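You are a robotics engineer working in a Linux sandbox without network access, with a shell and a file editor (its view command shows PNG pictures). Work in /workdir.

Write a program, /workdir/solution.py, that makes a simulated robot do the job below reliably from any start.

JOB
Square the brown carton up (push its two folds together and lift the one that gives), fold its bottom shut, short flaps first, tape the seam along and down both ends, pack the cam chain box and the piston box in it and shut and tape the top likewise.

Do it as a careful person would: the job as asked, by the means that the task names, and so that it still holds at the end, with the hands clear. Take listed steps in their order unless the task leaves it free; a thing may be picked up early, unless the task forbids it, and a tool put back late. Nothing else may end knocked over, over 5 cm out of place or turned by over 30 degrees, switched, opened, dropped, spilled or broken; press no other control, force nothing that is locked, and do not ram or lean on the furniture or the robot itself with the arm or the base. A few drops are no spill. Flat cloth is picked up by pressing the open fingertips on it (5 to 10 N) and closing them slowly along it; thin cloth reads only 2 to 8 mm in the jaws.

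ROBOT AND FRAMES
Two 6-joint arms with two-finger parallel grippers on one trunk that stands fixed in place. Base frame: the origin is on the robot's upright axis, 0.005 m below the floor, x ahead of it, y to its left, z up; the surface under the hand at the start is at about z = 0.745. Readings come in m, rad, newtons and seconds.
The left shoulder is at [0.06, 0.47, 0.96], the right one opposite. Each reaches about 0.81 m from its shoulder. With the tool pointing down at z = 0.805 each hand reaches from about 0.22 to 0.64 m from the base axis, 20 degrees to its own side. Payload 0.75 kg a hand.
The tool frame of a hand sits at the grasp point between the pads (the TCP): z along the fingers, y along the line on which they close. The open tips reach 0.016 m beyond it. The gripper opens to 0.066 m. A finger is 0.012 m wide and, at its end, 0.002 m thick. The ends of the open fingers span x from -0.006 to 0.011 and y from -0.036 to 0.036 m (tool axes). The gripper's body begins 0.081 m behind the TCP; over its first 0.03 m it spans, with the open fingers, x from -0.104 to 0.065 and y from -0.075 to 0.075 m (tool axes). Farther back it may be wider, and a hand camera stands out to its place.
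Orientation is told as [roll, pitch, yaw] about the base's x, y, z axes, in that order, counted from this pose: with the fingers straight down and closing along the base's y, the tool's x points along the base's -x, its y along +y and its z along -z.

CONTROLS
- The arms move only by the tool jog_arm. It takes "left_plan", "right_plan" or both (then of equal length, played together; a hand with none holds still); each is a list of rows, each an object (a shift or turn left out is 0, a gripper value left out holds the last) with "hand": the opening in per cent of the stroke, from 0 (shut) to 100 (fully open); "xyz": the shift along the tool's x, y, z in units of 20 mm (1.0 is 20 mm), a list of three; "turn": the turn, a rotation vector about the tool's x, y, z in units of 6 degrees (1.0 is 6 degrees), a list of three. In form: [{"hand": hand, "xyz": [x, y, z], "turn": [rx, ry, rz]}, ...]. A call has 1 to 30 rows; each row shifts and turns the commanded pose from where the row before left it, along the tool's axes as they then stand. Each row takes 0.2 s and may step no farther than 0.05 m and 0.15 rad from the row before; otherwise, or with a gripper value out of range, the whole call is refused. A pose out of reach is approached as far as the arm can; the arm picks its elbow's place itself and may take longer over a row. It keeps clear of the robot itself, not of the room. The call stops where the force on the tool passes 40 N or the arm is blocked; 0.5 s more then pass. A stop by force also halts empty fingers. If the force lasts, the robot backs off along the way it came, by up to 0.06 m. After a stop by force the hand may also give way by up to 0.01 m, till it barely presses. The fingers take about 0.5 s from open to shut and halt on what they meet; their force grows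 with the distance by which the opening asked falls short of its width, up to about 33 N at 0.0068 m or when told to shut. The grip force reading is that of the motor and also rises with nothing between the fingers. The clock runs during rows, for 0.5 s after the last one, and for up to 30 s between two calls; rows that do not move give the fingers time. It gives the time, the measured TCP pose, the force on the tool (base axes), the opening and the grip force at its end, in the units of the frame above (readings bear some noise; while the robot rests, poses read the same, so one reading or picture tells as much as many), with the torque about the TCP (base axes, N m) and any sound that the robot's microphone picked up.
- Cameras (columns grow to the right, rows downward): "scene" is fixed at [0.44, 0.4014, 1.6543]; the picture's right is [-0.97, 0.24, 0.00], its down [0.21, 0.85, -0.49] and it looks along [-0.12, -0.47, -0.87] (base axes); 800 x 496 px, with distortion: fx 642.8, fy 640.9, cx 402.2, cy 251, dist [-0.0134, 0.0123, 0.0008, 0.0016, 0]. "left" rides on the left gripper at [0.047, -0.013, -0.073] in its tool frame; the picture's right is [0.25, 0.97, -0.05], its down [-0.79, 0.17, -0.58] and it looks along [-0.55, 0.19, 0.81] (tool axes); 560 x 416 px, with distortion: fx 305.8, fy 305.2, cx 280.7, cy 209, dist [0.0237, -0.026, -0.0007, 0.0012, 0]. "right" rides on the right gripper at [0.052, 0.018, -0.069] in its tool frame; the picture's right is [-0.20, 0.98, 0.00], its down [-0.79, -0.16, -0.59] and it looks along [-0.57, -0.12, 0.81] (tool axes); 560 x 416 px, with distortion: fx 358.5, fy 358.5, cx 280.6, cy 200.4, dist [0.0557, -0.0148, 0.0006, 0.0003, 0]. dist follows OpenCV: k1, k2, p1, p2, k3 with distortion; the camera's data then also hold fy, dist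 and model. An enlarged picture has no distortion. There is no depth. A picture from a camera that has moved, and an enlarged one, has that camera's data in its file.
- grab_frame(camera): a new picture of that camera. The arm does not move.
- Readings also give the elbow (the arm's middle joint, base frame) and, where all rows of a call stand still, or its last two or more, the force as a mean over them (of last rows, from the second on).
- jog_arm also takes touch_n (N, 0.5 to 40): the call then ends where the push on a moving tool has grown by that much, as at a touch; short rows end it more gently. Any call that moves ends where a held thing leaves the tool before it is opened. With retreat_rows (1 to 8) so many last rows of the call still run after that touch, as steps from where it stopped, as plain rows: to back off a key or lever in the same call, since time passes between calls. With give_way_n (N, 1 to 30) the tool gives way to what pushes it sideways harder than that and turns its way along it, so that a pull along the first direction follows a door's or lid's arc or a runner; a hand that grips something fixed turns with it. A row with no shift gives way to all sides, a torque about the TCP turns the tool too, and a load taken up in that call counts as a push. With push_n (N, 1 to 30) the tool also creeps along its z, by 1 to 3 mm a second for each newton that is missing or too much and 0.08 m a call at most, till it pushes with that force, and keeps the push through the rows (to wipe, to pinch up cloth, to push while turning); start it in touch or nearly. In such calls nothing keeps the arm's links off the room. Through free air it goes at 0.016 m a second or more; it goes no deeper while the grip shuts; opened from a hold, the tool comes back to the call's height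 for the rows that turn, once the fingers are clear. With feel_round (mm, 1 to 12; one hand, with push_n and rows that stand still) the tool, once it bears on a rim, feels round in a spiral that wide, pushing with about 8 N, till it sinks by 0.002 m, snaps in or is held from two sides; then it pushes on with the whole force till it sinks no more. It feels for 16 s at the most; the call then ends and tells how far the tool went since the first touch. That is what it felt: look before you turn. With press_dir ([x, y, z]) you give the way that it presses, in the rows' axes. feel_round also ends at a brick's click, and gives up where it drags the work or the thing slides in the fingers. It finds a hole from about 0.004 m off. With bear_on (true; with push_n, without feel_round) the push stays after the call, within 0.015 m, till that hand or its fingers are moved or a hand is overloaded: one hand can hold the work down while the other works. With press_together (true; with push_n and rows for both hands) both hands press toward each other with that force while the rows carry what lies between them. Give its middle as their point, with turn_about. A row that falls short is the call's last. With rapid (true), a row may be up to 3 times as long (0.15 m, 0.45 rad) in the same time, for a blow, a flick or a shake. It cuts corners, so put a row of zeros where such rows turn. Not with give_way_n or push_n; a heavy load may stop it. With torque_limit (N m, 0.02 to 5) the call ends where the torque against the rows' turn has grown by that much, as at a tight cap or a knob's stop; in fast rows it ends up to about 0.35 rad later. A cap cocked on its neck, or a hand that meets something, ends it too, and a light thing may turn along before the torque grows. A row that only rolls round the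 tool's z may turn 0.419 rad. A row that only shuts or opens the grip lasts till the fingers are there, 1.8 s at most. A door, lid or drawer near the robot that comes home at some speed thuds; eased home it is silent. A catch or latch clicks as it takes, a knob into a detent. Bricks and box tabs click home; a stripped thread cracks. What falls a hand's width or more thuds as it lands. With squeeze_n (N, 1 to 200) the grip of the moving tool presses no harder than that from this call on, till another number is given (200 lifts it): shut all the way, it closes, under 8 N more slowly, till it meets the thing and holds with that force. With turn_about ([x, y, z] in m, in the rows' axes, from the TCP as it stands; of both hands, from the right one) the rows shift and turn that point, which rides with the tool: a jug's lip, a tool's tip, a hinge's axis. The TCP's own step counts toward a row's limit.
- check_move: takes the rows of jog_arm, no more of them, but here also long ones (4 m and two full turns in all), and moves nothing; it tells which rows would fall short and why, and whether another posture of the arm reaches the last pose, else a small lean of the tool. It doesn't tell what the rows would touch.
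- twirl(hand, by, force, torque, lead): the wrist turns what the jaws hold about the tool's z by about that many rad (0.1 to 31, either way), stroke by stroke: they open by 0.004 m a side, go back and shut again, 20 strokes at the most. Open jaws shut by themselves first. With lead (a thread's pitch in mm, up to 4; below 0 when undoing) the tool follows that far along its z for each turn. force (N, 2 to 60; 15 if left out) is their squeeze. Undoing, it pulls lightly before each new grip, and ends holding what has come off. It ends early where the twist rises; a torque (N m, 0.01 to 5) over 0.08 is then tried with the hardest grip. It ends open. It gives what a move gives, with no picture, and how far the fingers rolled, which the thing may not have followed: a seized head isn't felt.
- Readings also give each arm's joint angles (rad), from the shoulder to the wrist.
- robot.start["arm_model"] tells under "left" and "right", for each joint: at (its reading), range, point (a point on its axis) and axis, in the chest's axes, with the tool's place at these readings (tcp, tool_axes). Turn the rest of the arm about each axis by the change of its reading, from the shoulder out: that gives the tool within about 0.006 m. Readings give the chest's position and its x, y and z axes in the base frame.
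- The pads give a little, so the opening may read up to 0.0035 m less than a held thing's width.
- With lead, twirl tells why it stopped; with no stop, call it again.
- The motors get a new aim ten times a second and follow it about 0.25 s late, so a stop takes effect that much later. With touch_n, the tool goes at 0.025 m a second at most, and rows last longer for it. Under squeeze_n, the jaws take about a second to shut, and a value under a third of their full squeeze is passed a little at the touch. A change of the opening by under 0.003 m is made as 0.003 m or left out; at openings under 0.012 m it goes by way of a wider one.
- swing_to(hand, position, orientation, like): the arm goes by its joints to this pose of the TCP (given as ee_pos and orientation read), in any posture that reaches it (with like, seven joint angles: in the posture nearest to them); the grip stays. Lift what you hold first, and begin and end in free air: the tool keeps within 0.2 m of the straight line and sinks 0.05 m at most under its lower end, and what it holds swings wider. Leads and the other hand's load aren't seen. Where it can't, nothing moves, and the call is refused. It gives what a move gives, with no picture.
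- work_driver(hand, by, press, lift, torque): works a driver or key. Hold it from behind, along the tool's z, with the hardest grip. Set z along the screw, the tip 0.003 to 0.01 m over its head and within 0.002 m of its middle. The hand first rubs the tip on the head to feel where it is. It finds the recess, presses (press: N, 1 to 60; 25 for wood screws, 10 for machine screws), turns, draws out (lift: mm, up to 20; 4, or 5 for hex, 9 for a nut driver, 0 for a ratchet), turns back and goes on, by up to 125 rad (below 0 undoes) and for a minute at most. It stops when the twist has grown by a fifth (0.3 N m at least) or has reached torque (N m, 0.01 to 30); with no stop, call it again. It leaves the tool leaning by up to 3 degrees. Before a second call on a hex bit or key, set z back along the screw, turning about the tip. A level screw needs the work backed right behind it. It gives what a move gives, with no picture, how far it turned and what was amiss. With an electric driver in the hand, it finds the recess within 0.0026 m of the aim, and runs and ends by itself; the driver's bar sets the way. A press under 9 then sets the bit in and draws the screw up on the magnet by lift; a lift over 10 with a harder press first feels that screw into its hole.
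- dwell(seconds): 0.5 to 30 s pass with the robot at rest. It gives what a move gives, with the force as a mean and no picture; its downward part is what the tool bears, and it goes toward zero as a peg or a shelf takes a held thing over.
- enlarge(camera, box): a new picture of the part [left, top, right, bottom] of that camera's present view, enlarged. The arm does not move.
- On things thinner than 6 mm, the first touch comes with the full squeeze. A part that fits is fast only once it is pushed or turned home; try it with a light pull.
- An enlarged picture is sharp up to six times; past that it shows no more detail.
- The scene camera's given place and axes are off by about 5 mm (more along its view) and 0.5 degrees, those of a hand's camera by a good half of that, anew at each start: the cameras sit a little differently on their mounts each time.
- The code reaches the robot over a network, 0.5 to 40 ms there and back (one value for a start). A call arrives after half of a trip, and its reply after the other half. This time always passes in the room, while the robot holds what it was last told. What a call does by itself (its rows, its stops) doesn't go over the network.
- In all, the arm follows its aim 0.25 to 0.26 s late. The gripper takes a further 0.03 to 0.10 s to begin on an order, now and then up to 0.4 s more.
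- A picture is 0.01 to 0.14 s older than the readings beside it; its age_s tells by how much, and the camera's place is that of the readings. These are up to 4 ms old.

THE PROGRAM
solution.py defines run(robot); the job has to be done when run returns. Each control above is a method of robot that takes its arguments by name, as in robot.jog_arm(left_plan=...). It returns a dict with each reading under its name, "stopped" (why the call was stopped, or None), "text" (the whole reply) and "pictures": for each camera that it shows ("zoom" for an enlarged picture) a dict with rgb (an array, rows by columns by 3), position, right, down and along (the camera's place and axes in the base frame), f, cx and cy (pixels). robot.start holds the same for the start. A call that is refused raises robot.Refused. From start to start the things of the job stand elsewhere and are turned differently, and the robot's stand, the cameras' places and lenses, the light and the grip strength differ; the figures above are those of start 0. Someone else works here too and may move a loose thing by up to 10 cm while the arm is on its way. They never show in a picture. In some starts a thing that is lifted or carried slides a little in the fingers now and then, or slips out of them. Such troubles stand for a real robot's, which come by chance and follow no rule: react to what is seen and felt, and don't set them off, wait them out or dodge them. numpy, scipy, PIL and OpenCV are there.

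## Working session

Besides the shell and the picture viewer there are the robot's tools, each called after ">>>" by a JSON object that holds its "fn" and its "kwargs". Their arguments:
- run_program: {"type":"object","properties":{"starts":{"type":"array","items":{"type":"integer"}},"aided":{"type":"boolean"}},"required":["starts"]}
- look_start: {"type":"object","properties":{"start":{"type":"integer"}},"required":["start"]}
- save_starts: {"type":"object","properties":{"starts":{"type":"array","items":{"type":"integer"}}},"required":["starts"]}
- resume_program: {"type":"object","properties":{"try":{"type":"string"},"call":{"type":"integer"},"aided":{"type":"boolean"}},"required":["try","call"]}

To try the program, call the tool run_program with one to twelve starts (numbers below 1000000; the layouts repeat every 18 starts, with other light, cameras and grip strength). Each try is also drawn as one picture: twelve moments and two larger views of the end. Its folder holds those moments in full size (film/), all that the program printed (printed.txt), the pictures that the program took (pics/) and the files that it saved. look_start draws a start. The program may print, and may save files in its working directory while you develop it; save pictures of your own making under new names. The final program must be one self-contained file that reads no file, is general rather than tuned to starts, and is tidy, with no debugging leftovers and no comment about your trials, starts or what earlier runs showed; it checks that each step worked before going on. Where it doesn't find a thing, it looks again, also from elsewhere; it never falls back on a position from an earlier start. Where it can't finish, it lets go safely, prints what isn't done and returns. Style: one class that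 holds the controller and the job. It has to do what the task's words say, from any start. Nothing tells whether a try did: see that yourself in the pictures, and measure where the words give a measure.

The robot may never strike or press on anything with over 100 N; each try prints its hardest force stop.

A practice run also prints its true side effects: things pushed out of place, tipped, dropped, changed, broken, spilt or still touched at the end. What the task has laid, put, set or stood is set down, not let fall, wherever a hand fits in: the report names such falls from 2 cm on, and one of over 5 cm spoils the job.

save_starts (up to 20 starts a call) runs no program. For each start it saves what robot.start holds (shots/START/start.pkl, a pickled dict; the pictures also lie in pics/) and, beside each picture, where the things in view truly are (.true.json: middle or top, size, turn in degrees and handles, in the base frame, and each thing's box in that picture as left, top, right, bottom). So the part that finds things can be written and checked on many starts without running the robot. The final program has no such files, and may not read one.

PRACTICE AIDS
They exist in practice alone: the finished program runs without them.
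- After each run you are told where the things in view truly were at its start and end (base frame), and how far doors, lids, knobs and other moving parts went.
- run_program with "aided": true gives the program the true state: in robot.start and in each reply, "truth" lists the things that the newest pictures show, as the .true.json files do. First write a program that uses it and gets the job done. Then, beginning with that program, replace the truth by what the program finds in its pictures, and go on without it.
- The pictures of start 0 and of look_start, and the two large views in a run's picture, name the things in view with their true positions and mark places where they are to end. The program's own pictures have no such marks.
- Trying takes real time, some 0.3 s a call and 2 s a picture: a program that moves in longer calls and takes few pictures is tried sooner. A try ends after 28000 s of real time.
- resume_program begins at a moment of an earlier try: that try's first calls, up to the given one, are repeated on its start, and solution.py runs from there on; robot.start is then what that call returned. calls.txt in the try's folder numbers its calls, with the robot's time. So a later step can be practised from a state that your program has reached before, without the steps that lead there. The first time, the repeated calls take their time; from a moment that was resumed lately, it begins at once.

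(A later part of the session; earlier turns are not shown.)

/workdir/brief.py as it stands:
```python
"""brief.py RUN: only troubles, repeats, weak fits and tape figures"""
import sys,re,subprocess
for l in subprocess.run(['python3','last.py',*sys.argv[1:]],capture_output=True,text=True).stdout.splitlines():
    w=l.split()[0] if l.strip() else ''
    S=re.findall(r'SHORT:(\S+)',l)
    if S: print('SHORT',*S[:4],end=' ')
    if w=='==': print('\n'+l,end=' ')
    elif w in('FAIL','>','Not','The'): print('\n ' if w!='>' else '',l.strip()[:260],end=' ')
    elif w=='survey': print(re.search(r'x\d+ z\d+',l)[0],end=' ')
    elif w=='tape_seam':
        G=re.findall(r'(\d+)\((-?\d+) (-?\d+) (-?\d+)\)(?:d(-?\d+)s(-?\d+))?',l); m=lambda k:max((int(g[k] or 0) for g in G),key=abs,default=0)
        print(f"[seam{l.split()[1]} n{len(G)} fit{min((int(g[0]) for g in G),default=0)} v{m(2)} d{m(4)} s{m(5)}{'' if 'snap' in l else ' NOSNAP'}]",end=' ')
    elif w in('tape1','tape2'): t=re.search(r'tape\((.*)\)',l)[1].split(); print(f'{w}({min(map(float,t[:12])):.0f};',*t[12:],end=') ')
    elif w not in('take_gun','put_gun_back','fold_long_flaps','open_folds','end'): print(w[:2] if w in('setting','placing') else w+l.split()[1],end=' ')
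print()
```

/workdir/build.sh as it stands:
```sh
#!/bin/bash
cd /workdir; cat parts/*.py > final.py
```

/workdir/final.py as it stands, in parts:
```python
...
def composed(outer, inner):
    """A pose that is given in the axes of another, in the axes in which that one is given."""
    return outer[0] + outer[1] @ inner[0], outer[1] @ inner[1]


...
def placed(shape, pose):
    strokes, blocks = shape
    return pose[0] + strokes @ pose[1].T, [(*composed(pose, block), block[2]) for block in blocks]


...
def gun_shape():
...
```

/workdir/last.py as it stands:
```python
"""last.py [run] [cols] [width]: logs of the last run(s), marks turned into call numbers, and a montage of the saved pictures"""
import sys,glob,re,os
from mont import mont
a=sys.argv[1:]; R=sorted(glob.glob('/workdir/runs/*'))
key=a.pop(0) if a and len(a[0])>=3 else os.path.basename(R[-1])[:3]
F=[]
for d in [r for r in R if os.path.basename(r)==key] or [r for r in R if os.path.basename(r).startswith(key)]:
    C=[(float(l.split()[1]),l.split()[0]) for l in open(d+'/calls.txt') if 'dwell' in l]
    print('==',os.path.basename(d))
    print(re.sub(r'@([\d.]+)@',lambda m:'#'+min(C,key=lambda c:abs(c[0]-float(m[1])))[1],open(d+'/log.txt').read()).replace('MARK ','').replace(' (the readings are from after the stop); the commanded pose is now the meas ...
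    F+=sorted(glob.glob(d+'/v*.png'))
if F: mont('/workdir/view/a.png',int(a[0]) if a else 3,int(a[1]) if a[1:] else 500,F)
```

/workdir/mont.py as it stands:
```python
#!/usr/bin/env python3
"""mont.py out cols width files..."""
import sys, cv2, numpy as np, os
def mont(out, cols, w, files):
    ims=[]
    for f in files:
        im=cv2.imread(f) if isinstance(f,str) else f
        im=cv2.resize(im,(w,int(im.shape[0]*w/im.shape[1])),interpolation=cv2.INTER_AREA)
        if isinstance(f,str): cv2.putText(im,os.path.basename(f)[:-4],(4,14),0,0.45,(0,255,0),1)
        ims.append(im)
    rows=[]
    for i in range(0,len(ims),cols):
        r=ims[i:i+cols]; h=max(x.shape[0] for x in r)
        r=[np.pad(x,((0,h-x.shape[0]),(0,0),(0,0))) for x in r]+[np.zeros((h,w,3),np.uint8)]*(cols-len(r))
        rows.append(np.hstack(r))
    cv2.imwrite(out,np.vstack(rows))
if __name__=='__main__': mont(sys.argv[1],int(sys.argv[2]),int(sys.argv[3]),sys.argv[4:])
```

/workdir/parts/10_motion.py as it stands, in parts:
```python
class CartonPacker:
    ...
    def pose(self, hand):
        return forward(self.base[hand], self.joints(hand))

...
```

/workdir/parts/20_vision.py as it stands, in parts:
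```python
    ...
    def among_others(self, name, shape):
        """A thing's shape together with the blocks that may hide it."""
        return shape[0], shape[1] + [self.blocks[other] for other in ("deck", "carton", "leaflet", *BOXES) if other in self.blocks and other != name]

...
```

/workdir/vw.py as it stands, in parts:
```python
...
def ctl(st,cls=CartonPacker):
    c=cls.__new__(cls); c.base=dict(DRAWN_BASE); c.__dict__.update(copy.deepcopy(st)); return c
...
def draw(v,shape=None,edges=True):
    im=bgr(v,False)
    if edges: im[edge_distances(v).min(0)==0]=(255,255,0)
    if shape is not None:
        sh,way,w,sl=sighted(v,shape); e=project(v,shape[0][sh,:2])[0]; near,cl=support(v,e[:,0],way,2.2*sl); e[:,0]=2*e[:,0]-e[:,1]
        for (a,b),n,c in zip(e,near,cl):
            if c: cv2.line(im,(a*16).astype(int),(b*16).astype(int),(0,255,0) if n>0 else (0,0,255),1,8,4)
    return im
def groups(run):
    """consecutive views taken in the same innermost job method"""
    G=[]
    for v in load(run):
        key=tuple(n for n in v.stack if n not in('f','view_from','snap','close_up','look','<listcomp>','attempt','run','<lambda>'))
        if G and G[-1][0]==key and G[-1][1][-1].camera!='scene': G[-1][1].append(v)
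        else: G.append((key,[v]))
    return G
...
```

>>> {"fn": "run_program", "kwargs": {"starts": [2,8,9,10,11,13,15,16,17], "aided": true}}

```text
start 2: the program ran to its end; ended at 1531 s after 748 calls; force stops 2, the hardest at 45 N; side effects: none; picture: runs/080_start2/film.png
truly, at the start (base frame, m): cam chain box middle [0.333, 0.177, 0.754], turned -95.0 degrees; brown carton inside top [0.251, -0.161, 0.829], turned -87.0 degrees; piston box middle [0.464, 0.18, 0.765], turned -123.0 degrees; brown carton front top flap middle [0.389, -0.153, 0.742], turned to 0.0 degrees (shut 90.0, open 0.0); brown carton left top flap middle [0.383, -0.119, 0.749], turned to 0.0 degrees (shut 90.0, open 0.0); brown carton back top flap middle [0.398, -0.323, 0.752], turned to 0.0 degrees (shut 90.0, open 0.0); brown carton left wall middle [0.293, -0.123, 0.749], turned to 2.0 degrees (shut 90.0, open 0.0); brown carton back wall middle [0.304, -0.328, 0.752], turned to 178.0 degrees (shut 90.0, open 0.0); brown carton right top flap middle [0.396, -0.358, 0.745], turned to -0.0 degrees (shut 90.0, open 0.0); brown carton right wall middle [0.306, -0.363, 0.745], turned to 2.0 degrees (shut 90.0, open 0.0); brown carton front bottom flap middle [0.202, -0.163, 0.742], turned to 0.0 degrees (shut 90.0, open 0.0); brown carton left bottom flap middle [0.204, -0.128, 0.749], turned to 0.0 degrees (shut 90.0, open 0.0); brown carton back bottom flap middle [0.211, -0.333, 0.752], turned to 0.0 degrees (shut 90.0, open 0.0); brown carton right bottom flap middle [0.216, -0.368, 0.745], turned to -0.0 degrees (shut 90.0, open 0.0); carton leaflet middle [0.682, -0.118, 0.873], turned -84.0 degrees; red tape gun middle [0.464, -0.524, 0.769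], turned 9.0 degrees
truly, at the end (base frame, m): brown carton middle [0.448, -0.018, 0.793], turned -49.0 degrees; red tape gun middle [0.479, -0.515, 0.769], turned 10.0 degrees; blue work t-shirt middle [0.533, -0.749, 0.786], its own corners (two of the hem, then the upper outer ends) [[0.485, -0.845, 0.742], [0.505, -0.814, 0.742], [0.567, -0.848, 0.771], [0.553, -0.846, 0.744]], the middle of its top edge [0.558, -0.692, 0.819], 12% lying open
truly, parts that move: brown carton front top flap turns from 90 (shut) to 0 (open) degrees: 0 at the start, 0 to 90.3 on the way, 90.3 at the end; brown carton left top flap turns from 90 (shut) to 0 (open) degrees: 0 at the start, 0 to 151.3 on the way, 92.3 at the end; brown carton back top flap turns from 90 (shut) to 0 (open) degrees: 0 at the start, -2.5 to 90.3 on the way, 90.2 at the end; brown carton left wall turns from 90 (shut) to 0 (open) degrees: 2 at the start, 2 to 130.7 on the way, 87.9 at the end; brown carton back wall turns from 90 (shut) to 0 (open) degrees: 178 at the start, 49.4 to 178 on the way, 92.1 at the end; brown carton right top flap turns from 90 (shut) to 0 (open) degrees: -0 at the start, -0 to 146 on the way, 90.5 at the end; brown carton right wall turns from 90 (shut) to 0 (open) degrees: 2 at the start, 2 to 130.7 on the way, 87.9 at the end; brown carton front bottom flap turns from 90 (shut) to 0 (open) degrees: 0 at the start, 0 to 90.3 on the way, 90 at the end

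start 8: the program ran to its end; ended at 1292 s after 598 calls; force stops 0; side effects: none; picture: runs/080_start8/film.png
truly, at the start (base frame, m): brown carton middle [0.419, -0.091, 0.752], turned -81.0 degrees; cam chain box middle [0.359, 0.222, 0.763], turned -66.0 degrees; brown carton inside top [0.375, -0.098, 0.838], turned -81.0 degrees; piston box middle [0.459, 0.171, 0.774], turned 125.0 degrees; brown carton left bottom flap middle [0.324, -0.07, 0.758], turned to 0.0 degrees (shut 90.0, open 0.0); brown carton front bottom flap middle [0.326, -0.106, 0.752], turned to 0.0 degrees (shut 90.0, open 0.0); brown carton left wall middle [0.413, -0.056, 0.758], turned to 2.0 degrees (shut 90.0, open 0.0); brown carton back bottom flap middle [0.353, -0.273, 0.761], turned to 0.0 degrees (shut 90.0, open 0.0); brown carton right bottom flap middle [0.362, -0.307, 0.755], turned to -0.0 degrees (shut 90.0, open 0.0); brown carton back wall middle [0.446, -0.258, 0.761], turned to 178.0 degrees (shut 90.0, open 0.0); brown carton left top flap middle [0.502, -0.042, 0.758], turned to 0.0 degrees (shut 90.0, open 0.0); brown carton front top flap middle [0.511, -0.076, 0.752], turned to 0.0 degrees (shut 90.0, open 0.0); brown carton right wall middle [0.451, -0.293, 0.755], turned to 2.0 degrees (shut 90.0, open 0.0); brown carton back top flap middle [0.538, -0.244, 0.761], turned to 0.0 degrees (shut 90.0, open 0.0); brown carton right top flap middle [0.54, -0.279, 0.755], turned to -0.0 degrees (shut 90.0, open 0.0)
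truly, at the end (base frame, m): brown carton middle [0.341, -0.095, 0.886], turned -55.0 degrees; cam chain box middle [0.352, 0.41, 0.763], turned 13.0 degrees; brown carton inside top [0.411, -0.045, 0.931], turned -55.0 degrees; piston box middle [0.579, 0.236, 0.774], turned 106.0 degrees; blue towel tub middle [0.558, 0.457, 0.782], turned -85.0 degrees
truly, parts that move: brown carton left bottom flap turns from 90 (shut) to 0 (open) degrees: 0 at the start, 0 to 148.7 on the way, 90.4 at the end; brown carton front bottom flap turns from 90 (shut) to 0 (open) degrees: 0 at the start, 0 to 90.3 on the way, 53.4 at the end; brown carton left wall turns from 90 (shut) to 0 (open) degrees: 2 at the start, 2 to 131 on the way, 87.7 at the end; brown carton back bottom flap turns from 90 (shut) to 0 (open) degrees: 0 at the start, 0 to 90.3 on the way, 53.3 at the end; brown carton right bottom flap turns from 90 (shut) to 0 (open) degrees: -0 at the start, -0 to 147.6 on the way, 89.9 at the end; brown carton back wall turns from 90 (shut) to 0 (open) degrees: 178 at the start, 49 to 178 on the way, 92.3 at the end; brown carton left top flap turns from 90 (shut) to 0 (open) degrees: 0 at the start, 0 to 0 on the way, 0 at the end; brown carton front top flap turns from 90 (shut) to 0 (open) degrees: 0 at the start, 0 to 2.8 on the way, 0.7 at the end

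start 9: the program ran to its end; ended at 1435 s after 697 calls; force stops 0; side effects: none; picture: runs/080_start9/film.png
truly, at the start (base frame, m): brown carton middle [0.443, -0.109, 0.743], turned -85.0 degrees; cam chain box middle [0.352, 0.145, 0.755], turned 153.0 degrees; brown carton inside top [0.398, -0.114, 0.83], turned -85.0 degrees; piston box middle [0.432, 0.219, 0.767], turned -69.0 degrees; brown carton left bottom flap middle [0.35, -0.083, 0.75], turned to 0.0 degrees (shut 90.0, open 0.0); brown carton front bottom flap middle [0.349, -0.118, 0.743], turned to 0.0 degrees (shut 90.0, open 0.0); brown carton left wall middle [0.439, -0.074, 0.75], turned to 2.0 degrees (shut 90.0, open 0.0); brown carton back bottom flap middle [0.365, -0.287, 0.753], turned to 0.0 degrees (shut 90.0, open 0.0); brown carton left top flap middle [0.529, -0.066, 0.75], turned to 0.0 degrees (shut 90.0, open 0.0); brown carton right bottom flap middle [0.372, -0.322, 0.746], turned to -0.0 degrees (shut 90.0, open 0.0); brown carton back wall middle [0.458, -0.279, 0.753], turned to 178.0 degrees (shut 90.0, open 0.0); brown carton front top flap middle [0.536, -0.101, 0.743], turned to 0.0 degrees (shut 90.0, open 0.0); brown carton right wall middle [0.461, -0.314, 0.746], turned to 2.0 degrees (shut 90.0, open 0.0)
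truly, at the end (base frame, m): brown carton middle [0.46, -0.013, 0.794], turned -49.0 degrees
truly, parts that move: brown carton left bottom flap turns from 90 (shut) to 0 (open) degrees: 0 at the start, 0 to 148 on the way, 89.7 at the end; brown carton front bottom flap turns from 90 (shut) to 0 (open) degrees: 0 at the start, 0 to 90.3 on the way, 90 at the end; brown carton left wall turns from 90 (shut) to 0 (open) degrees: 2 at the start, 2 to 131.7 on the way, 87.8 at the end; brown carton back bottom flap turns from 90 (shut) to 0 (open) degrees: 0 at the start, 0 to 90.3 on the way, 90 at the end; brown carton left top flap turns from 90 (shut) to 0 (open) degrees: 0 at the start, 0 to 151.7 on the way, 92.6 at the end; brown carton right bottom flap turns from 90 (shut) to 0 (open) degrees: -0 at the start, -0 to 147.9 on the way, 89.7 at the end; brown carton back wall turns from 90 (shut) to 0 (open) degrees: 178 at the start, 48.3 to 178 on the way, 92.2 at the end; brown carton front top flap turns from 90 (shut) to 0 (open) degrees: 0 at the start, -0.6 to 90.3 on the way, 90.3 at the end

start 10: the program ran to its end; ended at 1388 s after 738 calls; force stops 3, the hardest at 40 N; side effects: carton gun is still touched; picture: runs/080_start10/film.png
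truly, at the start (base frame, m): cam chain box middle [0.375, 0.271, 0.75], turned 168.0 degrees; brown carton inside top [0.267, -0.112, 0.825], turned -95.0 degrees; piston box middle [0.533, 0.183, 0.761], turned -110.0 degrees; brown carton left wall middle [0.315, -0.081, 0.745], turned to 2.0 degrees (shut 90.0, open 0.0); brown carton left top flap middle [0.404, -0.089, 0.745], turned to 0.0 degrees (shut 90.0, open 0.0); brown carton front top flap middle [0.405, -0.124, 0.738], turned to 0.0 degrees (shut 90.0, open 0.0); brown carton back wall middle [0.297, -0.285, 0.748], turned to 178.0 degrees (shut 90.0, open 0.0); brown carton left bottom flap middle [0.225, -0.073, 0.745], turned to 0.0 degrees (shut 90.0, open 0.0); brown carton front bottom flap middle [0.218, -0.108, 0.738], turned to 0.0 degrees (shut 90.0, open 0.0); brown carton back top flap middle [0.391, -0.293, 0.748], turned to 0.0 degrees (shut 90.0, open 0.0); brown carton back bottom flap middle [0.204, -0.277, 0.748], turned to 0.0 degrees (shut 90.0, open 0.0); carton leaflet middle [0.66, -0.109, 0.869], turned -98.0 degrees; red tape gun middle [0.374, -0.474, 0.765], turned -24.0 degrees; blue towel tub middle [0.65, 0.42, 0.766], turned -103.0 degrees; yellow towel middle [0.677, 0.415, 0.768], its own corners [[0.644, 0.432, 0.741], [0.568, 0.364, 0.75], [0.631, 0.384, 0.772], [0.773, 0.503, 0.756]], 25% lying open
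truly, at the end (base frame, m): brown carton middle [0.412, -0.04, 0.789], turned -53.0 degrees; red tape gun middle [0.17, 0.157, 0.952], turned -60.0 degrees; brown carton left top flap middle [0.298, -0.031, 0.831], turned to 96.4 degrees (shut 90.0, open 0.0); brown carton left wall middle [0.271, 0.003, 0.789], turned to 88.0 degrees (shut 90.0, open 0.0); brown carton back top flap middle [0.312, -0.123, 0.839], turned to 90.2 degrees (shut 90.0, open 0.0); brown carton front top flap middle [0.378, -0.066, 0.839], turned to 90.4 degrees (shut 90.0, open 0.0); brown carton back wall middle [0.277, -0.149, 0.789], turned to 92.0 degrees (shut 90.0, open 0.0); brown carton right top flap middle [0.391, -0.158, 0.835], turned to 91.5 degrees (shut 90.0, open 0.0); brown carton right wall middle [0.418, -0.192, 0.789], turned to 88.0 degrees (shut 90.0, open 0.0)
truly, parts that move: brown carton left wall turns from 90 (shut) to 0 (open) degrees: 2 at the start, 2 to 132.6 on the way, 88 at the end; brown carton left top flap turns from 90 (shut) to 0 (open) degrees: 0 at the start, 0 to 157.7 on the way, 96.4 at the end; brown carton front top flap turns from 90 (shut) to 0 (open) degrees: 0 at the start, -0.3 to 90.4 on the way, 90.4 at the end; brown carton back wall turns from 90 (shut) to 0 (open) degrees: 178 at the start, 47.4 to 178 on the way, 92 at the end; brown carton left bottom flap turns from 90 (shut) to 0 (open) degrees: 0 at the start, 0 to 150.9 on the way, 89.7 at the end; brown carton front bottom flap turns from 90 (shut) to 0 (open) degrees: 0 at the start, 0 to 90.3 on the way, 90 at the end; brown carton back top flap turns from 90 (shut) to 0 (open) degrees: 0 at the start, -2.8 to 90.3 on the way, 90.2 at the end; brown carton back bottom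 flap turns from 90 (shut) to 0 (open) degrees: 0 at the start, 0 to 90.3 on the way, 90 at the end

start 11: the program ran to its end; ended at 1403 s after 697 calls; force stops 0; side effects: none; picture: runs/080_start11/film.png
truly, at the start (base frame, m): brown carton middle [0.381, -0.018, 0.737], turned -85.0 degrees; cam chain box middle [0.256, 0.292, 0.749], turned -129.0 degrees; brown carton inside top [0.337, -0.023, 0.824], turned -85.0 degrees; piston box middle [0.37, 0.272, 0.761], turned 125.0 degrees; brown carton left bottom flap middle [0.289, 0.008, 0.744], turned to 0.0 degrees (shut 90.0, open 0.0); brown carton front bottom flap middle [0.288, -0.027, 0.737], turned to 0.0 degrees (shut 90.0, open 0.0); brown carton left wall middle [0.378, 0.017, 0.744], turned to 2.0 degrees (shut 90.0, open 0.0); brown carton back bottom flap middle [0.304, -0.196, 0.747], turned to 0.0 degrees (shut 90.0, open 0.0); brown carton back wall middle [0.398, -0.187, 0.747], turned to 178.0 degrees (shut 90.0, open 0.0); brown carton right bottom flap middle [0.311, -0.231, 0.74], turned to -0.0 degrees (shut 90.0, open 0.0); brown carton left top flap middle [0.468, 0.025, 0.744], turned to 0.0 degrees (shut 90.0, open 0.0); yellow towel middle [0.459, 0.583, 0.766], its own corners [[0.422, 0.566, 0.74], [0.383, 0.484, 0.759], [0.429, 0.525, 0.768], [0.51, 0.718, 0.762]], 25% lying open; brown carton front top flap middle [0.475, -0.009, 0.737], turned to 0.0 degrees (shut 90.0, open 0.0); blue towel tub middle [0.433, 0.574, 0.765], turned -75.0 degrees; brown carton right wall middle [0.401, -0.223, 0.74], turned to 2.0 degrees (shut 90.0, open 0.0); brown carton back top flap middle [0.491, -0.178, 0.747], turned to 0.0 degrees (shut 90.0, open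 0.0)
truly, at the end (base frame, m): brown carton middle [0.461, -0.016, 0.788], turned -48.0 degrees; yellow towel middle [0.459, 0.583, 0.766], its own corners [[0.422, 0.566, 0.74], [0.383, 0.484, 0.759], [0.429, 0.525, 0.768], [0.51, 0.718, 0.762]], 25% lying open; blue towel tub middle [0.433, 0.574, 0.765], turned -75.0 degrees
truly, parts that move: brown carton left bottom flap turns from 90 (shut) to 0 (open) degrees: 0 at the start, 0 to 151.3 on the way, 89.7 at the end; brown carton front bottom flap turns from 90 (shut) to 0 (open) degrees: 0 at the start, 0 to 90.3 on the way, 90 at the end; brown carton left wall turns from 90 (shut) to 0 (open) degrees: 2 at the start, 2 to 133 on the way, 88.1 at the end; brown carton back bottom flap turns from 90 (shut) to 0 (open) degrees: 0 at the start, 0 to 90.3 on the way, 90 at the end; brown carton back wall turns from 90 (shut) to 0 (open) degrees: 178 at the start, 47 to 178 on the way, 91.9 at the end; brown carton right bottom flap turns from 90 (shut) to 0 (open) degrees: -0 at the start, -0 to 146.7 on the way, 89.7 at the end; brown carton left top flap turns from 90 (shut) to 0 (open) degrees: 0 at the start, 0 to 152.7 on the way, 93.3 at the end; brown carton front top flap turns from 90 (shut) to 0 (open) degrees: 0 at the start, 0 to 90.4 on the way, 90.4 at the end

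start 13: the program ran to its end; ended at 1964 s after 1004 calls; force stops 0; side effects: none; picture: runs/080_start13/film.png
truly, at the start (base frame, m): brown carton middle [0.37, -0.1, 0.746], turned -62.0 degrees; cam chain box middle [0.327, 0.134, 0.757], turned -176.0 degrees; brown carton inside top [0.331, -0.121, 0.832], turned -62.0 degrees; piston box middle [0.442, 0.165, 0.769], turned 172.0 degrees; brown carton left bottom flap middle [0.274, -0.112, 0.753], turned to 0.0 degrees (shut 90.0, open 0.0); brown carton front bottom flap middle [0.287, -0.145, 0.746], turned to 0.0 degrees (shut 90.0, open 0.0); brown carton left wall middle [0.354, -0.069, 0.753], turned to 2.0 degrees (shut 90.0, open 0.0); brown carton back bottom flap middle [0.367, -0.295, 0.755], turned to 0.0 degrees (shut 90.0, open 0.0); brown carton back wall middle [0.45, -0.251, 0.755], turned to 178.0 degrees (shut 90.0, open 0.0); brown carton left top flap middle [0.433, -0.027, 0.753], turned to 0.0 degrees (shut 90.0, open 0.0); brown carton front top flap middle [0.453, -0.056, 0.746], turned to 0.0 degrees (shut 90.0, open 0.0); brown carton right bottom flap middle [0.387, -0.324, 0.749], turned to -0.0 degrees (shut 90.0, open 0.0); brown carton right wall middle [0.466, -0.282, 0.749], turned to 2.0 degrees (shut 90.0, open 0.0); brown carton back top flap middle [0.533, -0.207, 0.755], turned to 0.0 degrees (shut 90.0, open 0.0); brown carton right top flap middle [0.546, -0.239, 0.749], turned to -0.0 degrees (shut 90.0, open 0.0)
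truly, at the end (base frame, m): brown carton middle [0.459, -0.016, 0.796], turned -47.0 degrees
truly, parts that move: brown carton left bottom flap turns from 90 (shut) to 0 (open) degrees: 0 at the start, 0 to 147.9 on the way, 89.7 at the end; brown carton front bottom flap turns from 90 (shut) to 0 (open) degrees: 0 at the start, 0 to 90.3 on the way, 90 at the end; brown carton left wall turns from 90 (shut) to 0 (open) degrees: 2 at the start, 2 to 131.4 on the way, 88.2 at the end; brown carton back bottom flap turns from 90 (shut) to 0 (open) degrees: 0 at the start, 0 to 90.3 on the way, 90 at the end; brown carton back wall turns from 90 (shut) to 0 (open) degrees: 178 at the start, 48.6 to 178 on the way, 91.8 at the end; brown carton left top flap turns from 90 (shut) to 0 (open) degrees: 0 at the start, 0 to 150.9 on the way, 92 at the end; brown carton front top flap turns from 90 (shut) to 0 (open) degrees: 0 at the start, 0 to 90.3 on the way, 90.3 at the end; brown carton right bottom flap turns from 90 (shut) to 0 (open) degrees: -0 at the start, -0 to 147.8 on the way, 89.7 at the end

start 15: the program ran to its end; ended at 2088 s after 1075 calls; force stops 0; side effects: none; picture: runs/080_start15/film.png
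truly, at the start (base frame, m): brown carton middle [0.433, -0.11, 0.735], turned -84.0 degrees; cam chain box middle [0.446, 0.224, 0.747], turned 14.0 degrees; brown carton inside top [0.388, -0.115, 0.822], turned -84.0 degrees; piston box middle [0.571, 0.158, 0.758], turned 150.0 degrees; brown carton left bottom flap middle [0.34, -0.084, 0.742], turned to 0.0 degrees (shut 90.0, open 0.0); brown carton front bottom flap middle [0.339, -0.119, 0.735], turned to 0.0 degrees (shut 90.0, open 0.0); brown carton back bottom flap middle [0.356, -0.289, 0.745], turned to 0.0 degrees (shut 90.0, open 0.0); brown carton left wall middle [0.429, -0.075, 0.742], turned to 2.0 degrees (shut 90.0, open 0.0); brown carton back wall middle [0.449, -0.28, 0.745], turned to 178.0 degrees (shut 90.0, open 0.0); brown carton left top flap middle [0.519, -0.067, 0.742], turned to 0.0 degrees (shut 90.0, open 0.0); brown carton front top flap middle [0.526, -0.101, 0.735], turned to 0.0 degrees (shut 90.0, open 0.0); brown carton back top flap middle [0.543, -0.27, 0.745], turned to 0.0 degrees (shut 90.0, open 0.0)
truly, at the end (base frame, m): brown carton middle [0.473, -0.014, 0.786], turned -49.0 degrees; blue work t-shirt middle [0.539, -0.748, 0.779], its own corners (two of the hem, then the upper outer ends) [[0.477, -0.835, 0.735], [0.502, -0.808, 0.735], [0.558, -0.851, 0.764], [0.544, -0.847, 0.737]], the middle of its top edge [0.573, -0.696, 0.812], 12% lying open; red tape gun middle [0.507, -0.487, 0.763], turned 7.0 degrees
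truly, parts that move: brown carton left bottom flap turns from 90 (shut) to 0 (open) degrees: 0 at the start, 0 to 149.6 on the way, 89.7 at the end; brown carton front bottom flap turns from 90 (shut) to 0 (open) degrees: 0 at the start, 0 to 90.3 on the way, 90 at the end; brown carton back bottom flap turns from 90 (shut) to 0 (open) degrees: 0 at the start, 0 to 90.3 on the way, 90 at the end; brown carton left wall turns from 90 (shut) to 0 (open) degrees: 2 at the start, 2 to 132.8 on the way, 87.9 at the end; brown carton back wall turns from 90 (shut) to 0 (open) degrees: 178 at the start, 47.2 to 178 on the way, 92.1 at the end; brown carton left top flap turns from 90 (shut) to 0 (open) degrees: 0 at the start, 0 to 154.3 on the way, 94.2 at the end; brown carton front top flap turns from 90 (shut) to 0 (open) degrees: 0 at the start, 0 to 90.4 on the way, 90.4 at the end; brown carton back top flap turns from 90 (shut) to 0 (open) degrees: 0 at the start, -3 to 90.3 on the way, 90.2 at the end

start 16: the program ran to its end; ended at 1447 s after 689 calls; force stops 0; side effects: chain box is still touched; picture: runs/080_start16/film.png
truly, at the start (base frame, m): brown carton middle [0.411, -0.143, 0.75], turned -78.0 degrees; cam chain box middle [0.353, 0.13, 0.761], turned 103.0 degrees; brown carton inside top [0.368, -0.152, 0.837], turned -78.0 degrees; piston box middle [0.489, 0.237, 0.773], turned 22.0 degrees; brown carton front bottom flap middle [0.32, -0.163, 0.75], turned to 0.0 degrees (shut 90.0, open 0.0); brown carton left bottom flap middle [0.316, -0.128, 0.757], turned to 0.0 degrees (shut 90.0, open 0.0); brown carton back bottom flap middle [0.356, -0.329, 0.76], turned to 0.0 degrees (shut 90.0, open 0.0);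 brown carton left wall middle [0.404, -0.108, 0.757], turned to 2.0 degrees (shut 90.0, open 0.0); brown carton back wall middle [0.448, -0.309, 0.76], turned to 178.0 degrees (shut 90.0, open 0.0); brown carton left top flap middle [0.491, -0.089, 0.757], turned to 0.0 degrees (shut 90.0, open 0.0); brown carton front top flap middle [0.503, -0.122, 0.75], turned to 0.0 degrees (shut 90.0, open 0.0); brown carton back top flap middle [0.539, -0.288, 0.76], turned to 0.0 degrees (shut 90.0, open 0.0); red tape gun middle [0.466, -0.508, 0.777], turned -24.0 degrees
truly, at the end (base frame, m): brown carton middle [0.46, -0.018, 0.801], turned -48.0 degrees; cam chain box middle [0.409, -0.045, 0.983], turned 131.0 degrees; piston box middle [0.584, 0.204, 0.773], turned -78.0 degrees; brown carton front top flap middle [0.459, -0.019, 0.895], turned to 1.1 degrees (shut 90.0, open 0.0); brown carton left top flap middle [0.316, 0.012, 0.891], turned to 0.0 degrees (shut 90.0, open 0.0); brown carton back top flap middle [0.335, -0.139, 0.895], turned to 0.7 degrees (shut 90.0, open 0.0); brown carton right top flap middle [0.479, -0.169, 0.891], turned to -0.0 degrees (shut 90.0, open 0.0); brown carton left wall middle [0.316, 0.012, 0.801], turned to 87.8 degrees (shut 90.0, open 0.0); brown carton back wall middle [0.335, -0.139, 0.801], turned to 92.2 degrees (shut 90.0, open 0.0); brown carton right wall middle [0.479, -0.169, 0.801], turned to 87.8 degrees (shut 90.0, open 0.0); brown carton front bottom flap middle [0.428, -0.047, 0.75], turned to 90.1 degrees (shut 90.0, open 0.0); brown carton back bottom flap middle [0.367, -0.11, 0.75], turned to 90.1 degrees (shut 90.0, open 0.0); brown carton right bottom flap middle [0.449, -0.138, 0.754], turned to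 89.8 degrees (shut 90.0, open 0.0); red tape gun middle [0.469, -0.51, 0.777], turned -24.0 degrees; blue work t-shirt middle [0.492, -0.756, 0.792], its own corners (two of the hem, then the upper outer ends) [[0.433, -0.846, 0.75], [0.457, -0.818, 0.75], [0.514, -0.858, 0.778], [0.501, -0.856, 0.752]], the middle of its top edge [0.526, -0.697, 0.822], 13% lying open; carton leaflet middle [0.758, -0.158, 0.881], turned -91.0 degrees
truly, parts that move: brown carton front bottom flap turns from 90 (shut) to 0 (open) degrees: 0 at the start, 0 to 90.3 on the way, 90.1 at the end; brown carton left bottom flap turns from 90 (shut) to 0 (open) degrees: 0 at the start, 0 to 149.3 on the way, 89.8 at the end; brown carton back bottom flap turns from 90 (shut) to 0 (open) degrees: 0 at the start, 0 to 90.3 on the way, 90.1 at the end; brown carton left wall turns from 90 (shut) to 0 (open) degrees: 2 at the start, 2 to 132.6 on the way, 87.8 at the end; brown carton back wall turns from 90 (shut) to 0 (open) degrees: 178 at the start, 47.4 to 178 on the way, 92.2 at the end; brown carton left top flap turns from 90 (shut) to 0 (open) degrees: 0 at the start, 0 to 0 on the way, 0 at the end; brown carton front top flap turns from 90 (shut) to 0 (open) degrees: 0 at the start, 0 to 4.5 on the way, 1.1 at the end; brown carton back top flap turns from 90 (shut) to 0 (open) degrees: 0 at the start, -2.1 to 1.3 on the way, 0.7 at the end

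start 17: the program ran to its end; ended at 1536 s after 763 calls; force stops 0; side effects: none; picture: runs/080_start17/film.png
truly, at the start (base frame, m): brown carton middle [0.446, -0.138, 0.732], turned -94.0 degrees; cam chain box middle [0.485, 0.074, 0.743], turned -92.0 degrees; brown carton inside top [0.402, -0.134, 0.818], turned -94.0 degrees; piston box middle [0.594, 0.092, 0.755], turned 120.0 degrees; brown carton back wall middle [0.433, -0.307, 0.742], turned to 178.0 degrees (shut 90.0, open 0.0); brown carton back bottom flap middle [0.34, -0.3, 0.742], turned to 0.0 degrees (shut 90.0, open 0.0); brown carton back top flap middle [0.527, -0.314, 0.742], turned to 0.0 degrees (shut 90.0, open 0.0); brown carton front bottom flap middle [0.353, -0.13, 0.732], turned to 0.0 degrees (shut 90.0, open 0.0); brown carton left wall middle [0.449, -0.103, 0.739], turned to 2.0 degrees (shut 90.0, open 0.0); brown carton left bottom flap middle [0.359, -0.096, 0.739], turned to 0.0 degrees (shut 90.0, open 0.0); brown carton front top flap middle [0.54, -0.145, 0.732], turned to 0.0 degrees (shut 90.0, open 0.0); brown carton left top flap middle [0.539, -0.11, 0.739], turned to 0.0 degrees (shut 90.0, open 0.0); red tape gun middle [0.399, -0.57, 0.759], turned 6.0 degrees
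truly, at the end (base frame, m): brown carton middle [0.46, -0.012, 0.782], turned -49.0 degrees; red tape gun middle [0.409, -0.564, 0.759], turned 6.0 degrees
truly, parts that move: brown carton back wall turns from 90 (shut) to 0 (open) degrees: 178 at the start, 47.1 to 178 on the way, 92.1 at the end; brown carton back bottom flap turns from 90 (shut) to 0 (open) degrees: 0 at the start, 0 to 90.3 on the way, 90 at the end; brown carton back top flap turns from 90 (shut) to 0 (open) degrees: 0 at the start, -3 to 90.3 on the way, 90.2 at the end; brown carton front bottom flap turns from 90 (shut) to 0 (open) degrees: 0 at the start, 0 to 90.3 on the way, 90 at the end; brown carton left wall turns from 90 (shut) to 0 (open) degrees: 2 at the start, 2 to 132.9 on the way, 87.9 at the end; brown carton left bottom flap turns from 90 (shut) to 0 (open) degrees: 0 at the start, 0 to 150.6 on the way, 89.7 at the end; brown carton front top flap turns from 90 (shut) to 0 (open) degrees: 0 at the start, -0.3 to 90.4 on the way, 90.4 at the end; brown carton left top flap turns from 90 (shut) to 0 (open) degrees: 0 at the start, 0 to 154.3 on the way, 94.2 at the end
```

```bash
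cd /workdir && cp -r parts bak/parts_080 && python3 brief.py 080
```

```text
== 080_start10 x340 z738 se pl square#175 up1#199 short1#219 pl [seam#363 n13 fit87 v7 d0 s0] tape1(74; 52 54 21 14) pl side#419 up2#441 pl packC#507 packP#543 short2#563 
  FAIL ['shut_and_tape:1631 tape_seam:1618 stick:1584']  88(165 11 20) 87(135 1 -38)r 86(136 1 -10) 86(137 -1 -14) 84(132 1 26)r 86(108 -2 11)r 87(-150 -1 10)rrrrrrrrrr 84(-137 -1 -11) 83(-136 0 -12) 85(-137 0 -15) 83(-137 0 -14) 84(-137 -1 -14) 85(-136 2 -13) 8  > the tape does not stick. 
  FAIL ['set_down:1693 put_gun_back:1543 travel:760 play:628']     l(0 0 0)2N r(0 0 0)15N  > a move was stopped (stopped in row 2 (right hand): the force on the tool passed its limit at 40 N). 
  FAIL ['set_down:1693 put_gun_back:1543 travel:760 play:628']     l(0 0 0)3N r(0 0 0)17N  > a move was stopped (stopped in row 3 (right hand): the force on the tool passed its limit at 40 N). 
  FAIL ['find:1042 views_of:1037 look:827 travel:750']     l(1 -1 1)8N r(0 0 0)17N  > the right hand has no way to [ 0.42 -0.28  1.04]. 
  FAIL ['find:1042 views_of:1037 look:827 travel:750']     l(1 -1 1)7N r(0 0 0)18N  > the right hand has no way to [ 0.42 -0.28  1.04]. 
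  FAIL ['play:628']     l(0 0 0)2N r(0 0 1)22N amove 
== 080_start11 x395 z735 se pl square#176 up1#200 short1#223 pl [seam#360 n12 fit81 v9 d-9 s7] tape1(23; 61 60 28 28) pl side#416 up2#437 pl packC#499 packP#535 short2#555 [seam#672 n13 fit85 v8 d-15 s6] tape2(66; 55 54 42 34) 
  The carton is packed and taped. 
== 080_start13 x395 z743 se se pl pl square#221 up1#246 short1#266 pl 
  FAIL ['shut_and_tape:1631 tape_seam:1606 stick:1584']  89(167 5 26)d-1s8 88(137 14 -41)d1s11 90(137 7 -39)d2s13 87(131 11 4)d0s15rr 80(131 -1 27)d-0s14 86(110 -8 11)d-0s14 86(108 -3 11)d-1s14 85(110 -3 11)d-1s14 86(114 -4 11)d-1s14 86(112 -6 12)d-1s13 84(111 -  > the tape does not stick. SHORT r:roll_on1590:posture:7:0.04 
  FAIL ['shut_and_tape:1631 tape_seam:1618 stick:1580 play:628']  90(166 0 28)d-1s7 91(136 9 -41)d0s9 89(136 2 -36)d1s10r 88(135 4 -5)d1s11r 80(128 4 25)d0s12E(1 1 8) 84(111 -7 11)d-1s12r SHORT:r:roll_on1590:posture:7:0.04 80(-124 10 9)d0s10rrrrrrrrrrr 80(-92 14  > a move was stopped (stopped in row 4 (right hand): the arm was blocked; the commanded pose is now the measured one). [seam#658 n15 fit73 v14 d-9 s9] tape1(67; 57 57 23 20) pl side#714 up2#736 pl packC#798 packP#834 short2#853 [seam#979 n14 fit76 v20 d-17 s10] tape2(69; 51 50 41 39) 
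  The carton is packed and taped. 
== 080_start15 x395 z730 se se pl square#202 up1#227 short1#246 pl 
  FAIL ['shut_and_tape:1631 tape_seam:1618 stick:1584']  85(165 3 26) 85(136 7 -43)r 83(136 4 -10)d0s5 77(127 -1 23)r 82(106 2 11)r 75(-147 -3 8)rrrrrrrrrrr 80(-137 5 -12) 81(-136 6 -17) 80(-136 10 -12)rE(0 0 -7) 81(-135 24 -41)E(1 0 -15) 80(-136 32 -43) 78(-134  > the tape does not stick. pl 
  FAIL ['shut_and_tape:1631 tape_seam:1618 stick:1584']  83(165 6 28) 89(136 1 -41) 89(136 0 -39)r 89(136 2 -11)rr 81(133 0 22) 88(110 -1 11)r 80(-147 -2 7)rrrrrrrrrrr 81(-136 -1 -17)E(-1 4 -18) 80(-135 21 0)E(1 4 -13) 81(-135 20 -11) 82(-136 12 -17)rE(1 2 -14)   > the tape does not stick. pl [seam#745 n11 fit78 v14 d0 s0] tape1(71; 84 84 20 13) pl side#801 up2#822 pl packC#884 packP#921 short2#940 [seam#1051 n11 fit77 v5 d1 s6] tape2(73; 81 78 32 26) 
  The carton is packed and taped. 
== 080_start16 x395 z748 se se pl 
  FAIL ['drag_flat:1324 confirm:1071']  car60    l(-1 0 -1)6N r(-1 2 -1)9N  > the carton is no longer where it was. 
  FAIL ['drag_flat:1324 confirm:1071']  car50(-3 0 0 1) car56    l(-1 -1 -3)6N r(1 0 -3)4N  > the carton is no longer where it was. 
  FAIL ['find:1051']  car50 car50 car49 car67(-3 1 0 1) car50 car67(-3 1 0 1)    l(2 1 -1)12N r(-1 0 -1)13N  > the carton is not to be seen. 
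  FAIL ['drag_flat:1324 confirm:1071']  car51(-2 0 0 1) car54    l(1 1 -2)6N r(0 0 -3)6N  > the carton is no longer where it was. square#351 up1#375 short1#395 pl [seam#516 n9 fit69 v11 d0 s0] tape1(71; 66 56 21 14) pl side#573 up2#594 pl 
  FAIL ['pack:1286 lay_in:1278 confirm:1071']  cam85 cam83(-11 -1 1 1) cam91 car71    l(0 0 -1)22N r(0 0 1)12N  > the carton is no longer where it was. 
  FAIL ['pack:1286 lay_in:1278 confirm:1071']  car69(-1 -1 1 1)(93 1 0 1 -1) cam81 cam82(-11 0 1 1) cam90 car73    l(-2 -2 -3)3N r(1 -1 -1)12N thecarton 
== 080_start17 x395 z729 se se pl square#207 up1#232 short1#253 pl [seam#408 n16 fit73 v19 d1 s5] tape1(73; 105 103 36 33) pl side#463 up2#484 pl packC#548 
  FAIL ['pack:1286 lay_in:1272 pick_box:1193 confirm:1071']  pis36 pis93 pis93(0 0 1 0) pis85    l(0 0 2)19N r(0 -1 -1)14N  > the piston box is no longer where it was. packP#613 short2#632 [seam#737 n10 fit60 v8 d0 s5] tape2(73; 100 101 44 48) 
  The carton is packed and taped. 
== 080_start2 x375 z740 se se 
  FAIL ['drag_flat:1327 play:628']  car75    l(0 0 0)6N r(0 0 0)3N  > a move was stopped (stopped in row 2 (right hand): the force on the tool passed its limit at 45 N). 
  FAIL ['drag_flat:1326 press_down:685 play:628']  car86(-1 0 0 0) car75    l(0 0 0)4N r(0 0 0)5N  > a move was stopped (stopped in row 1 (right hand): the force on the tool passed its limit at 40 N). pl square#259 up1#283 short1#303 pl [seam#428 n10 fit80 v7 d1 s5] tape1(49; 57 54 24 23) pl side#485 up2#506 pl packC#569 packP#605 short2#624 [seam#724 n9 fit79 v4 d0 s0] tape2(64; 56 56 18 16) 
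  The carton is packed and taped. 
== 080_start8 x395 z748 se se pl pl square#218 up1#242 short1#262 pl 
  FAIL ['shut_and_tape:1631 tape_seam:1602 play:628']  79(170 3 29)d-0s5    l(1 0 3)3N r(0 0 2)5N b[91 90 87 88]  > a move was stopped (stopped in row 10 (right hand): the held thing left the tool; the commanded pose is now the measured one). 
  FAIL ['shut_and_tape:1630 take_gun:1523 find:1051']  gun0 gun38 gun0 gun41 gun0 gun40    l(5 -2 19)18N r(0 1 2)15N  > the gun is not to be seen. pl 
  FAIL ['shut_and_tape:1630 take_gun:1523 find:1051']  gun0 gun39 gun0 gun42 gun0 gun44    l(6 -1 19)18N r(0 1 1)15N  > the gun is not to be seen. pl 
  FAIL ['shut_and_tape:1630 take_gun:1523 find:1051']  gun0 gun37 gun0 gun41 gun0 gun37    l(6 -1 19)18N r(0 1 0)15N  > the gun is not to be seen. 
  Not done: shutting and taping the bottom; laying it on its side; standing it top up; packing the cam chain box; packing the piston box; folding the top's short flaps; shutting and taping the top. 
== 080_start9 x395 z741 se se pl square#202 up1#226 short1#246 pl [seam#374 n11 fit83 v8 d1 s5] tape1(57; 58 57 40 37) pl side#431 up2#452 pl packC#513 packP#549 short2#568 [seam#673 n10 fit81 v7 d0 s0] tape2(56; 53 54 nan nan) 
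  The carton is packed and taped. 
```

```bash
cd /workdir && for s in 10 13 15; do python3 last.py 080_start$s | grep -E "^==|^FAIL.*tape_seam" | sed 's/shut_and_tape:1631//; s/E([^)]*)/E/g' | cut -c1-900; done; python3 - <<'E'
from mont import mont
import glob
mont('/workdir/view/a.png',3,560,[sorted(glob.glob(f'/workdir/runs/080_start{s}/v*fail.png'))[k] for s,k in ((8,0),(10,0),(13,0),(13,1),(15,0),(16,0))])
E
```

```text
== 080_start10
FAIL [' tape_seam:1618 stick:1584']  88(165 11 20) 87(135 1 -38)r 86(136 1 -10) 86(137 -1 -14) 84(132 1 26)r 86(108 -2 11)r 87(-150 -1 10)rrrrrrrrrr 84(-137 -1 -11) 83(-136 0 -12) 85(-137 0 -15) 83(-137 0 -14) 84(-137 -1 -14) 85(-136 2 -13) 86(-137 0 -15) 86(-137 1 -14) 84(-137 2 -15) 86(-138 3 -13)    l(5 -1 20)14N r(-1 -3 0)26N t[96 92 90 90] 
== 080_start13
FAIL [' tape_seam:1606 stick:1584']  89(167 5 26)d-1s8 88(137 14 -41)d1s11 90(137 7 -39)d2s13 87(131 11 4)d0s15rr 80(131 -1 27)d-0s14 86(110 -8 11)d-0s14 86(108 -3 11)d-1s14 85(110 -3 11)d-1s14 86(114 -4 11)d-1s14 86(112 -6 12)d-1s13 84(111 -5 11)d-1s14    l(6 -2 18)15N r(3 -3 21)7N  
FAIL [' tape_seam:1618 stick:1580 play:628']  90(166 0 28)d-1s7 91(136 9 -41)d0s9 89(136 2 -36)d1s10r 88(135 4 -5)d1s11r 80(128 4 25)d0s12E 84(111 -7 11)d-1s12r SHORT:r:roll_on1590:posture:7:0.04 80(-124 10 9)d0s10rrrrrrrrrrr 80(-92 14 12)d8s8rE 77(-83 5 12)d21s3rrE    l(0 0 0)3N r(-1 0 1)6N  
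== 080_start15
FAIL [' tape_seam:1618 stick:1584']  85(165 3 26) 85(136 7 -43)r 83(136 4 -10)d0s5 77(127 -1 23)r 82(106 2 11)r 75(-147 -3 8)rrrrrrrrrrr 80(-137 5 -12) 81(-136 6 -17) 80(-136 10 -12)rE 81(-135 24 -41)E 80(-136 32 -43) 78(-134 24 -47)E 78(-135 30 -41) 75(-135 25 -45) 81(-134 25 -43)E 85(-136 36 -46) 75(-135 26 -46)    l(4 -4 22)15N r(-2 0 -1)20N t[0 0 0 0] 
FAIL [' tape_seam:1618 stick:1584']  83(165 6 28) 89(136 1 -41) 89(136 0 -39)r 89(136 2 -11)rr 81(133 0 22) 88(110 -1 11)r 80(-147 -2 7)rrrrrrrrrrr 81(-136 -1 -17)E 80(-135 21 0)E 81(-135 20 -11) 82(-136 12 -17)rE 84(-134 26 -37) 78(-135 16 -46)E 80(-135 29 -44) 79(-135 20 -42)E 81(-136 35 -43) 79(-136 23 -47) 81(-136 21 -52)E    l(4 -3 22)15N r(-3 1 1)14N t[0 0 2 0] 
```

View /workdir/view/a.png

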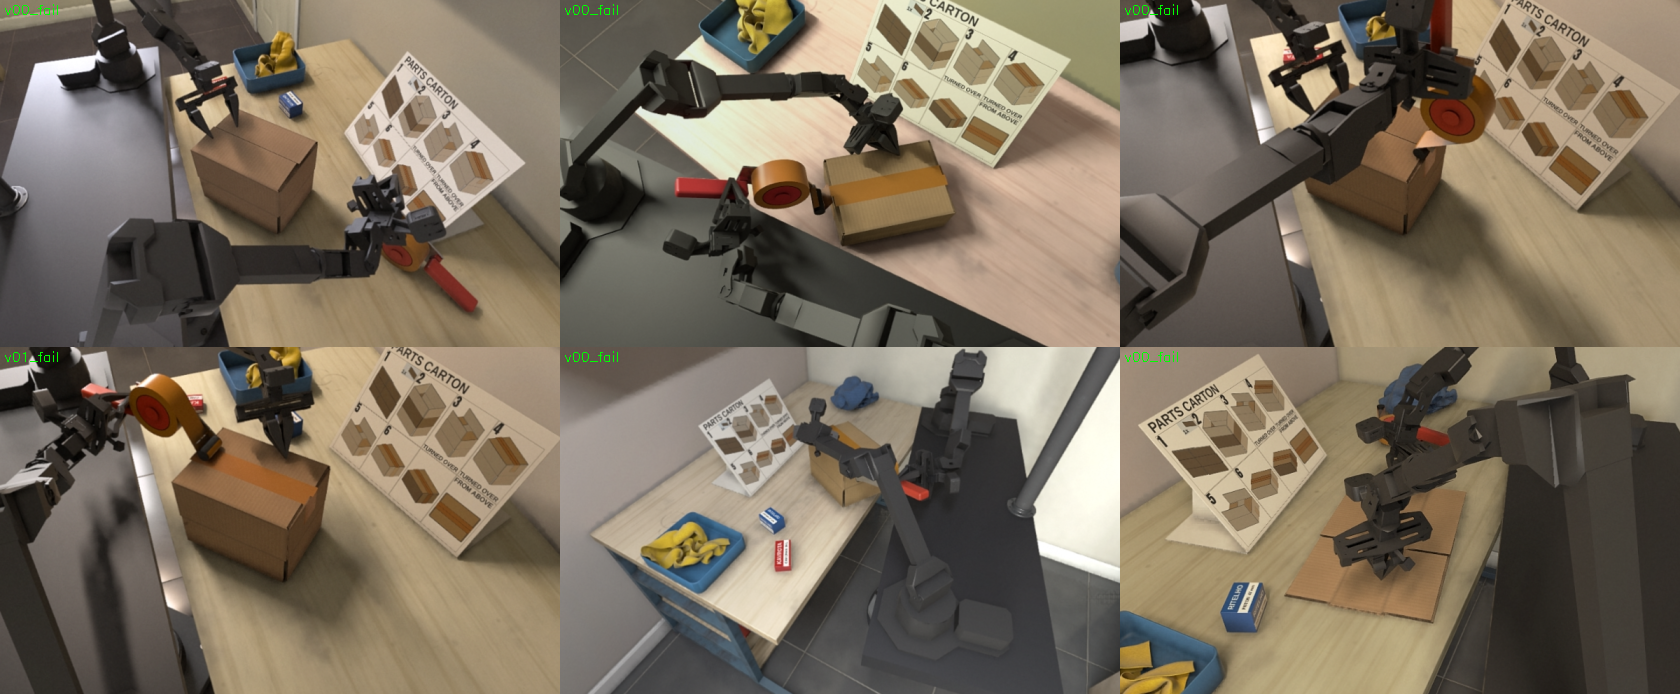

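```bash
cd /workdir && cat t_grip.py; python3 - <<'E'
from vw import *
ims=[]
for run,ks in (('080_start15',(3,9)),('080_start17',(12,))):
  G=[g for k,g in groups(run) if 'find_grip' in k]
  for k in ks:
    V=G[k]; c=ctl(G[k+1][0].st,Dev); H=c.gun_in_hand; c=ctl(V[0].st,Dev)
    V[0].near,V[0].clear=.15,cv2.erode(V[0].filled//255,np.ones((7,7)),borderValue=0)
    sh=c.among_others('gun',placed(gun_shape(),composed(c.pose('right'),H)))
    ims+=[draw(v,sh,False) for v in V]
mont('view/a.png',3,480,ims)
E
```

```text
from vw import *
rng=np.random.default_rng(1); ims=[]
for run in sys.argv[1:]:
    G=[g for k,g in groups(run) if 'find_grip' in k]; R={}
    for i,g in enumerate(G):
        c=ctl(g[-1].st,Dev); T=c.true_grasp()
        for v in g:
            c.mask_arms(v)
            if v.camera=='right':
                v.near=float(os.environ.get('NEAR',.33))
                if os.environ.get('UN'): v.clear=cv2.erode(v.filled//255,np.ones((7,7)),borderValue=0)
        for cams in ('lrs','r'):
            for far in (0,1):
                d=far*rng.uniform(-1,1,6)*A(.01,.001,.005,.15,.25,.25); c.gun_in_hand=composed(nudged(composed(T,(GUN_GRIP,np.eye(3))),d),(-GUN_GRIP,np.eye(3)))
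                t=time.time(); f=c.note_grip([v for v in g if v.camera[0] in cams]); H=c.gun_in_hand
                R.setdefault((cams,far),[]).append([*(H[0]+H[1]@ROLLER-T[0]-T[1]@ROLLER)*1e3,rotvec(T[1].T@H[1])[0]/D,f*100,(time.time()-t)*10])
                if (cams,far)==('rs',0) and i%9==1: ims+=[cv2.resize(draw(v,c.among_others('gun',placed(gun_shape(),composed(c.pose('right'),H))),False),(560,416)) for v in g if v.camera!='left']
    for k,r in R.items(): r=np.array(r); print(*k,fm(r.mean(0)[[0,1,2,4]]),fm(r.std(0)[:3]),fm(abs(r-np.median(r,0)).max(0)[:3]),end=' | ')
    print()
```

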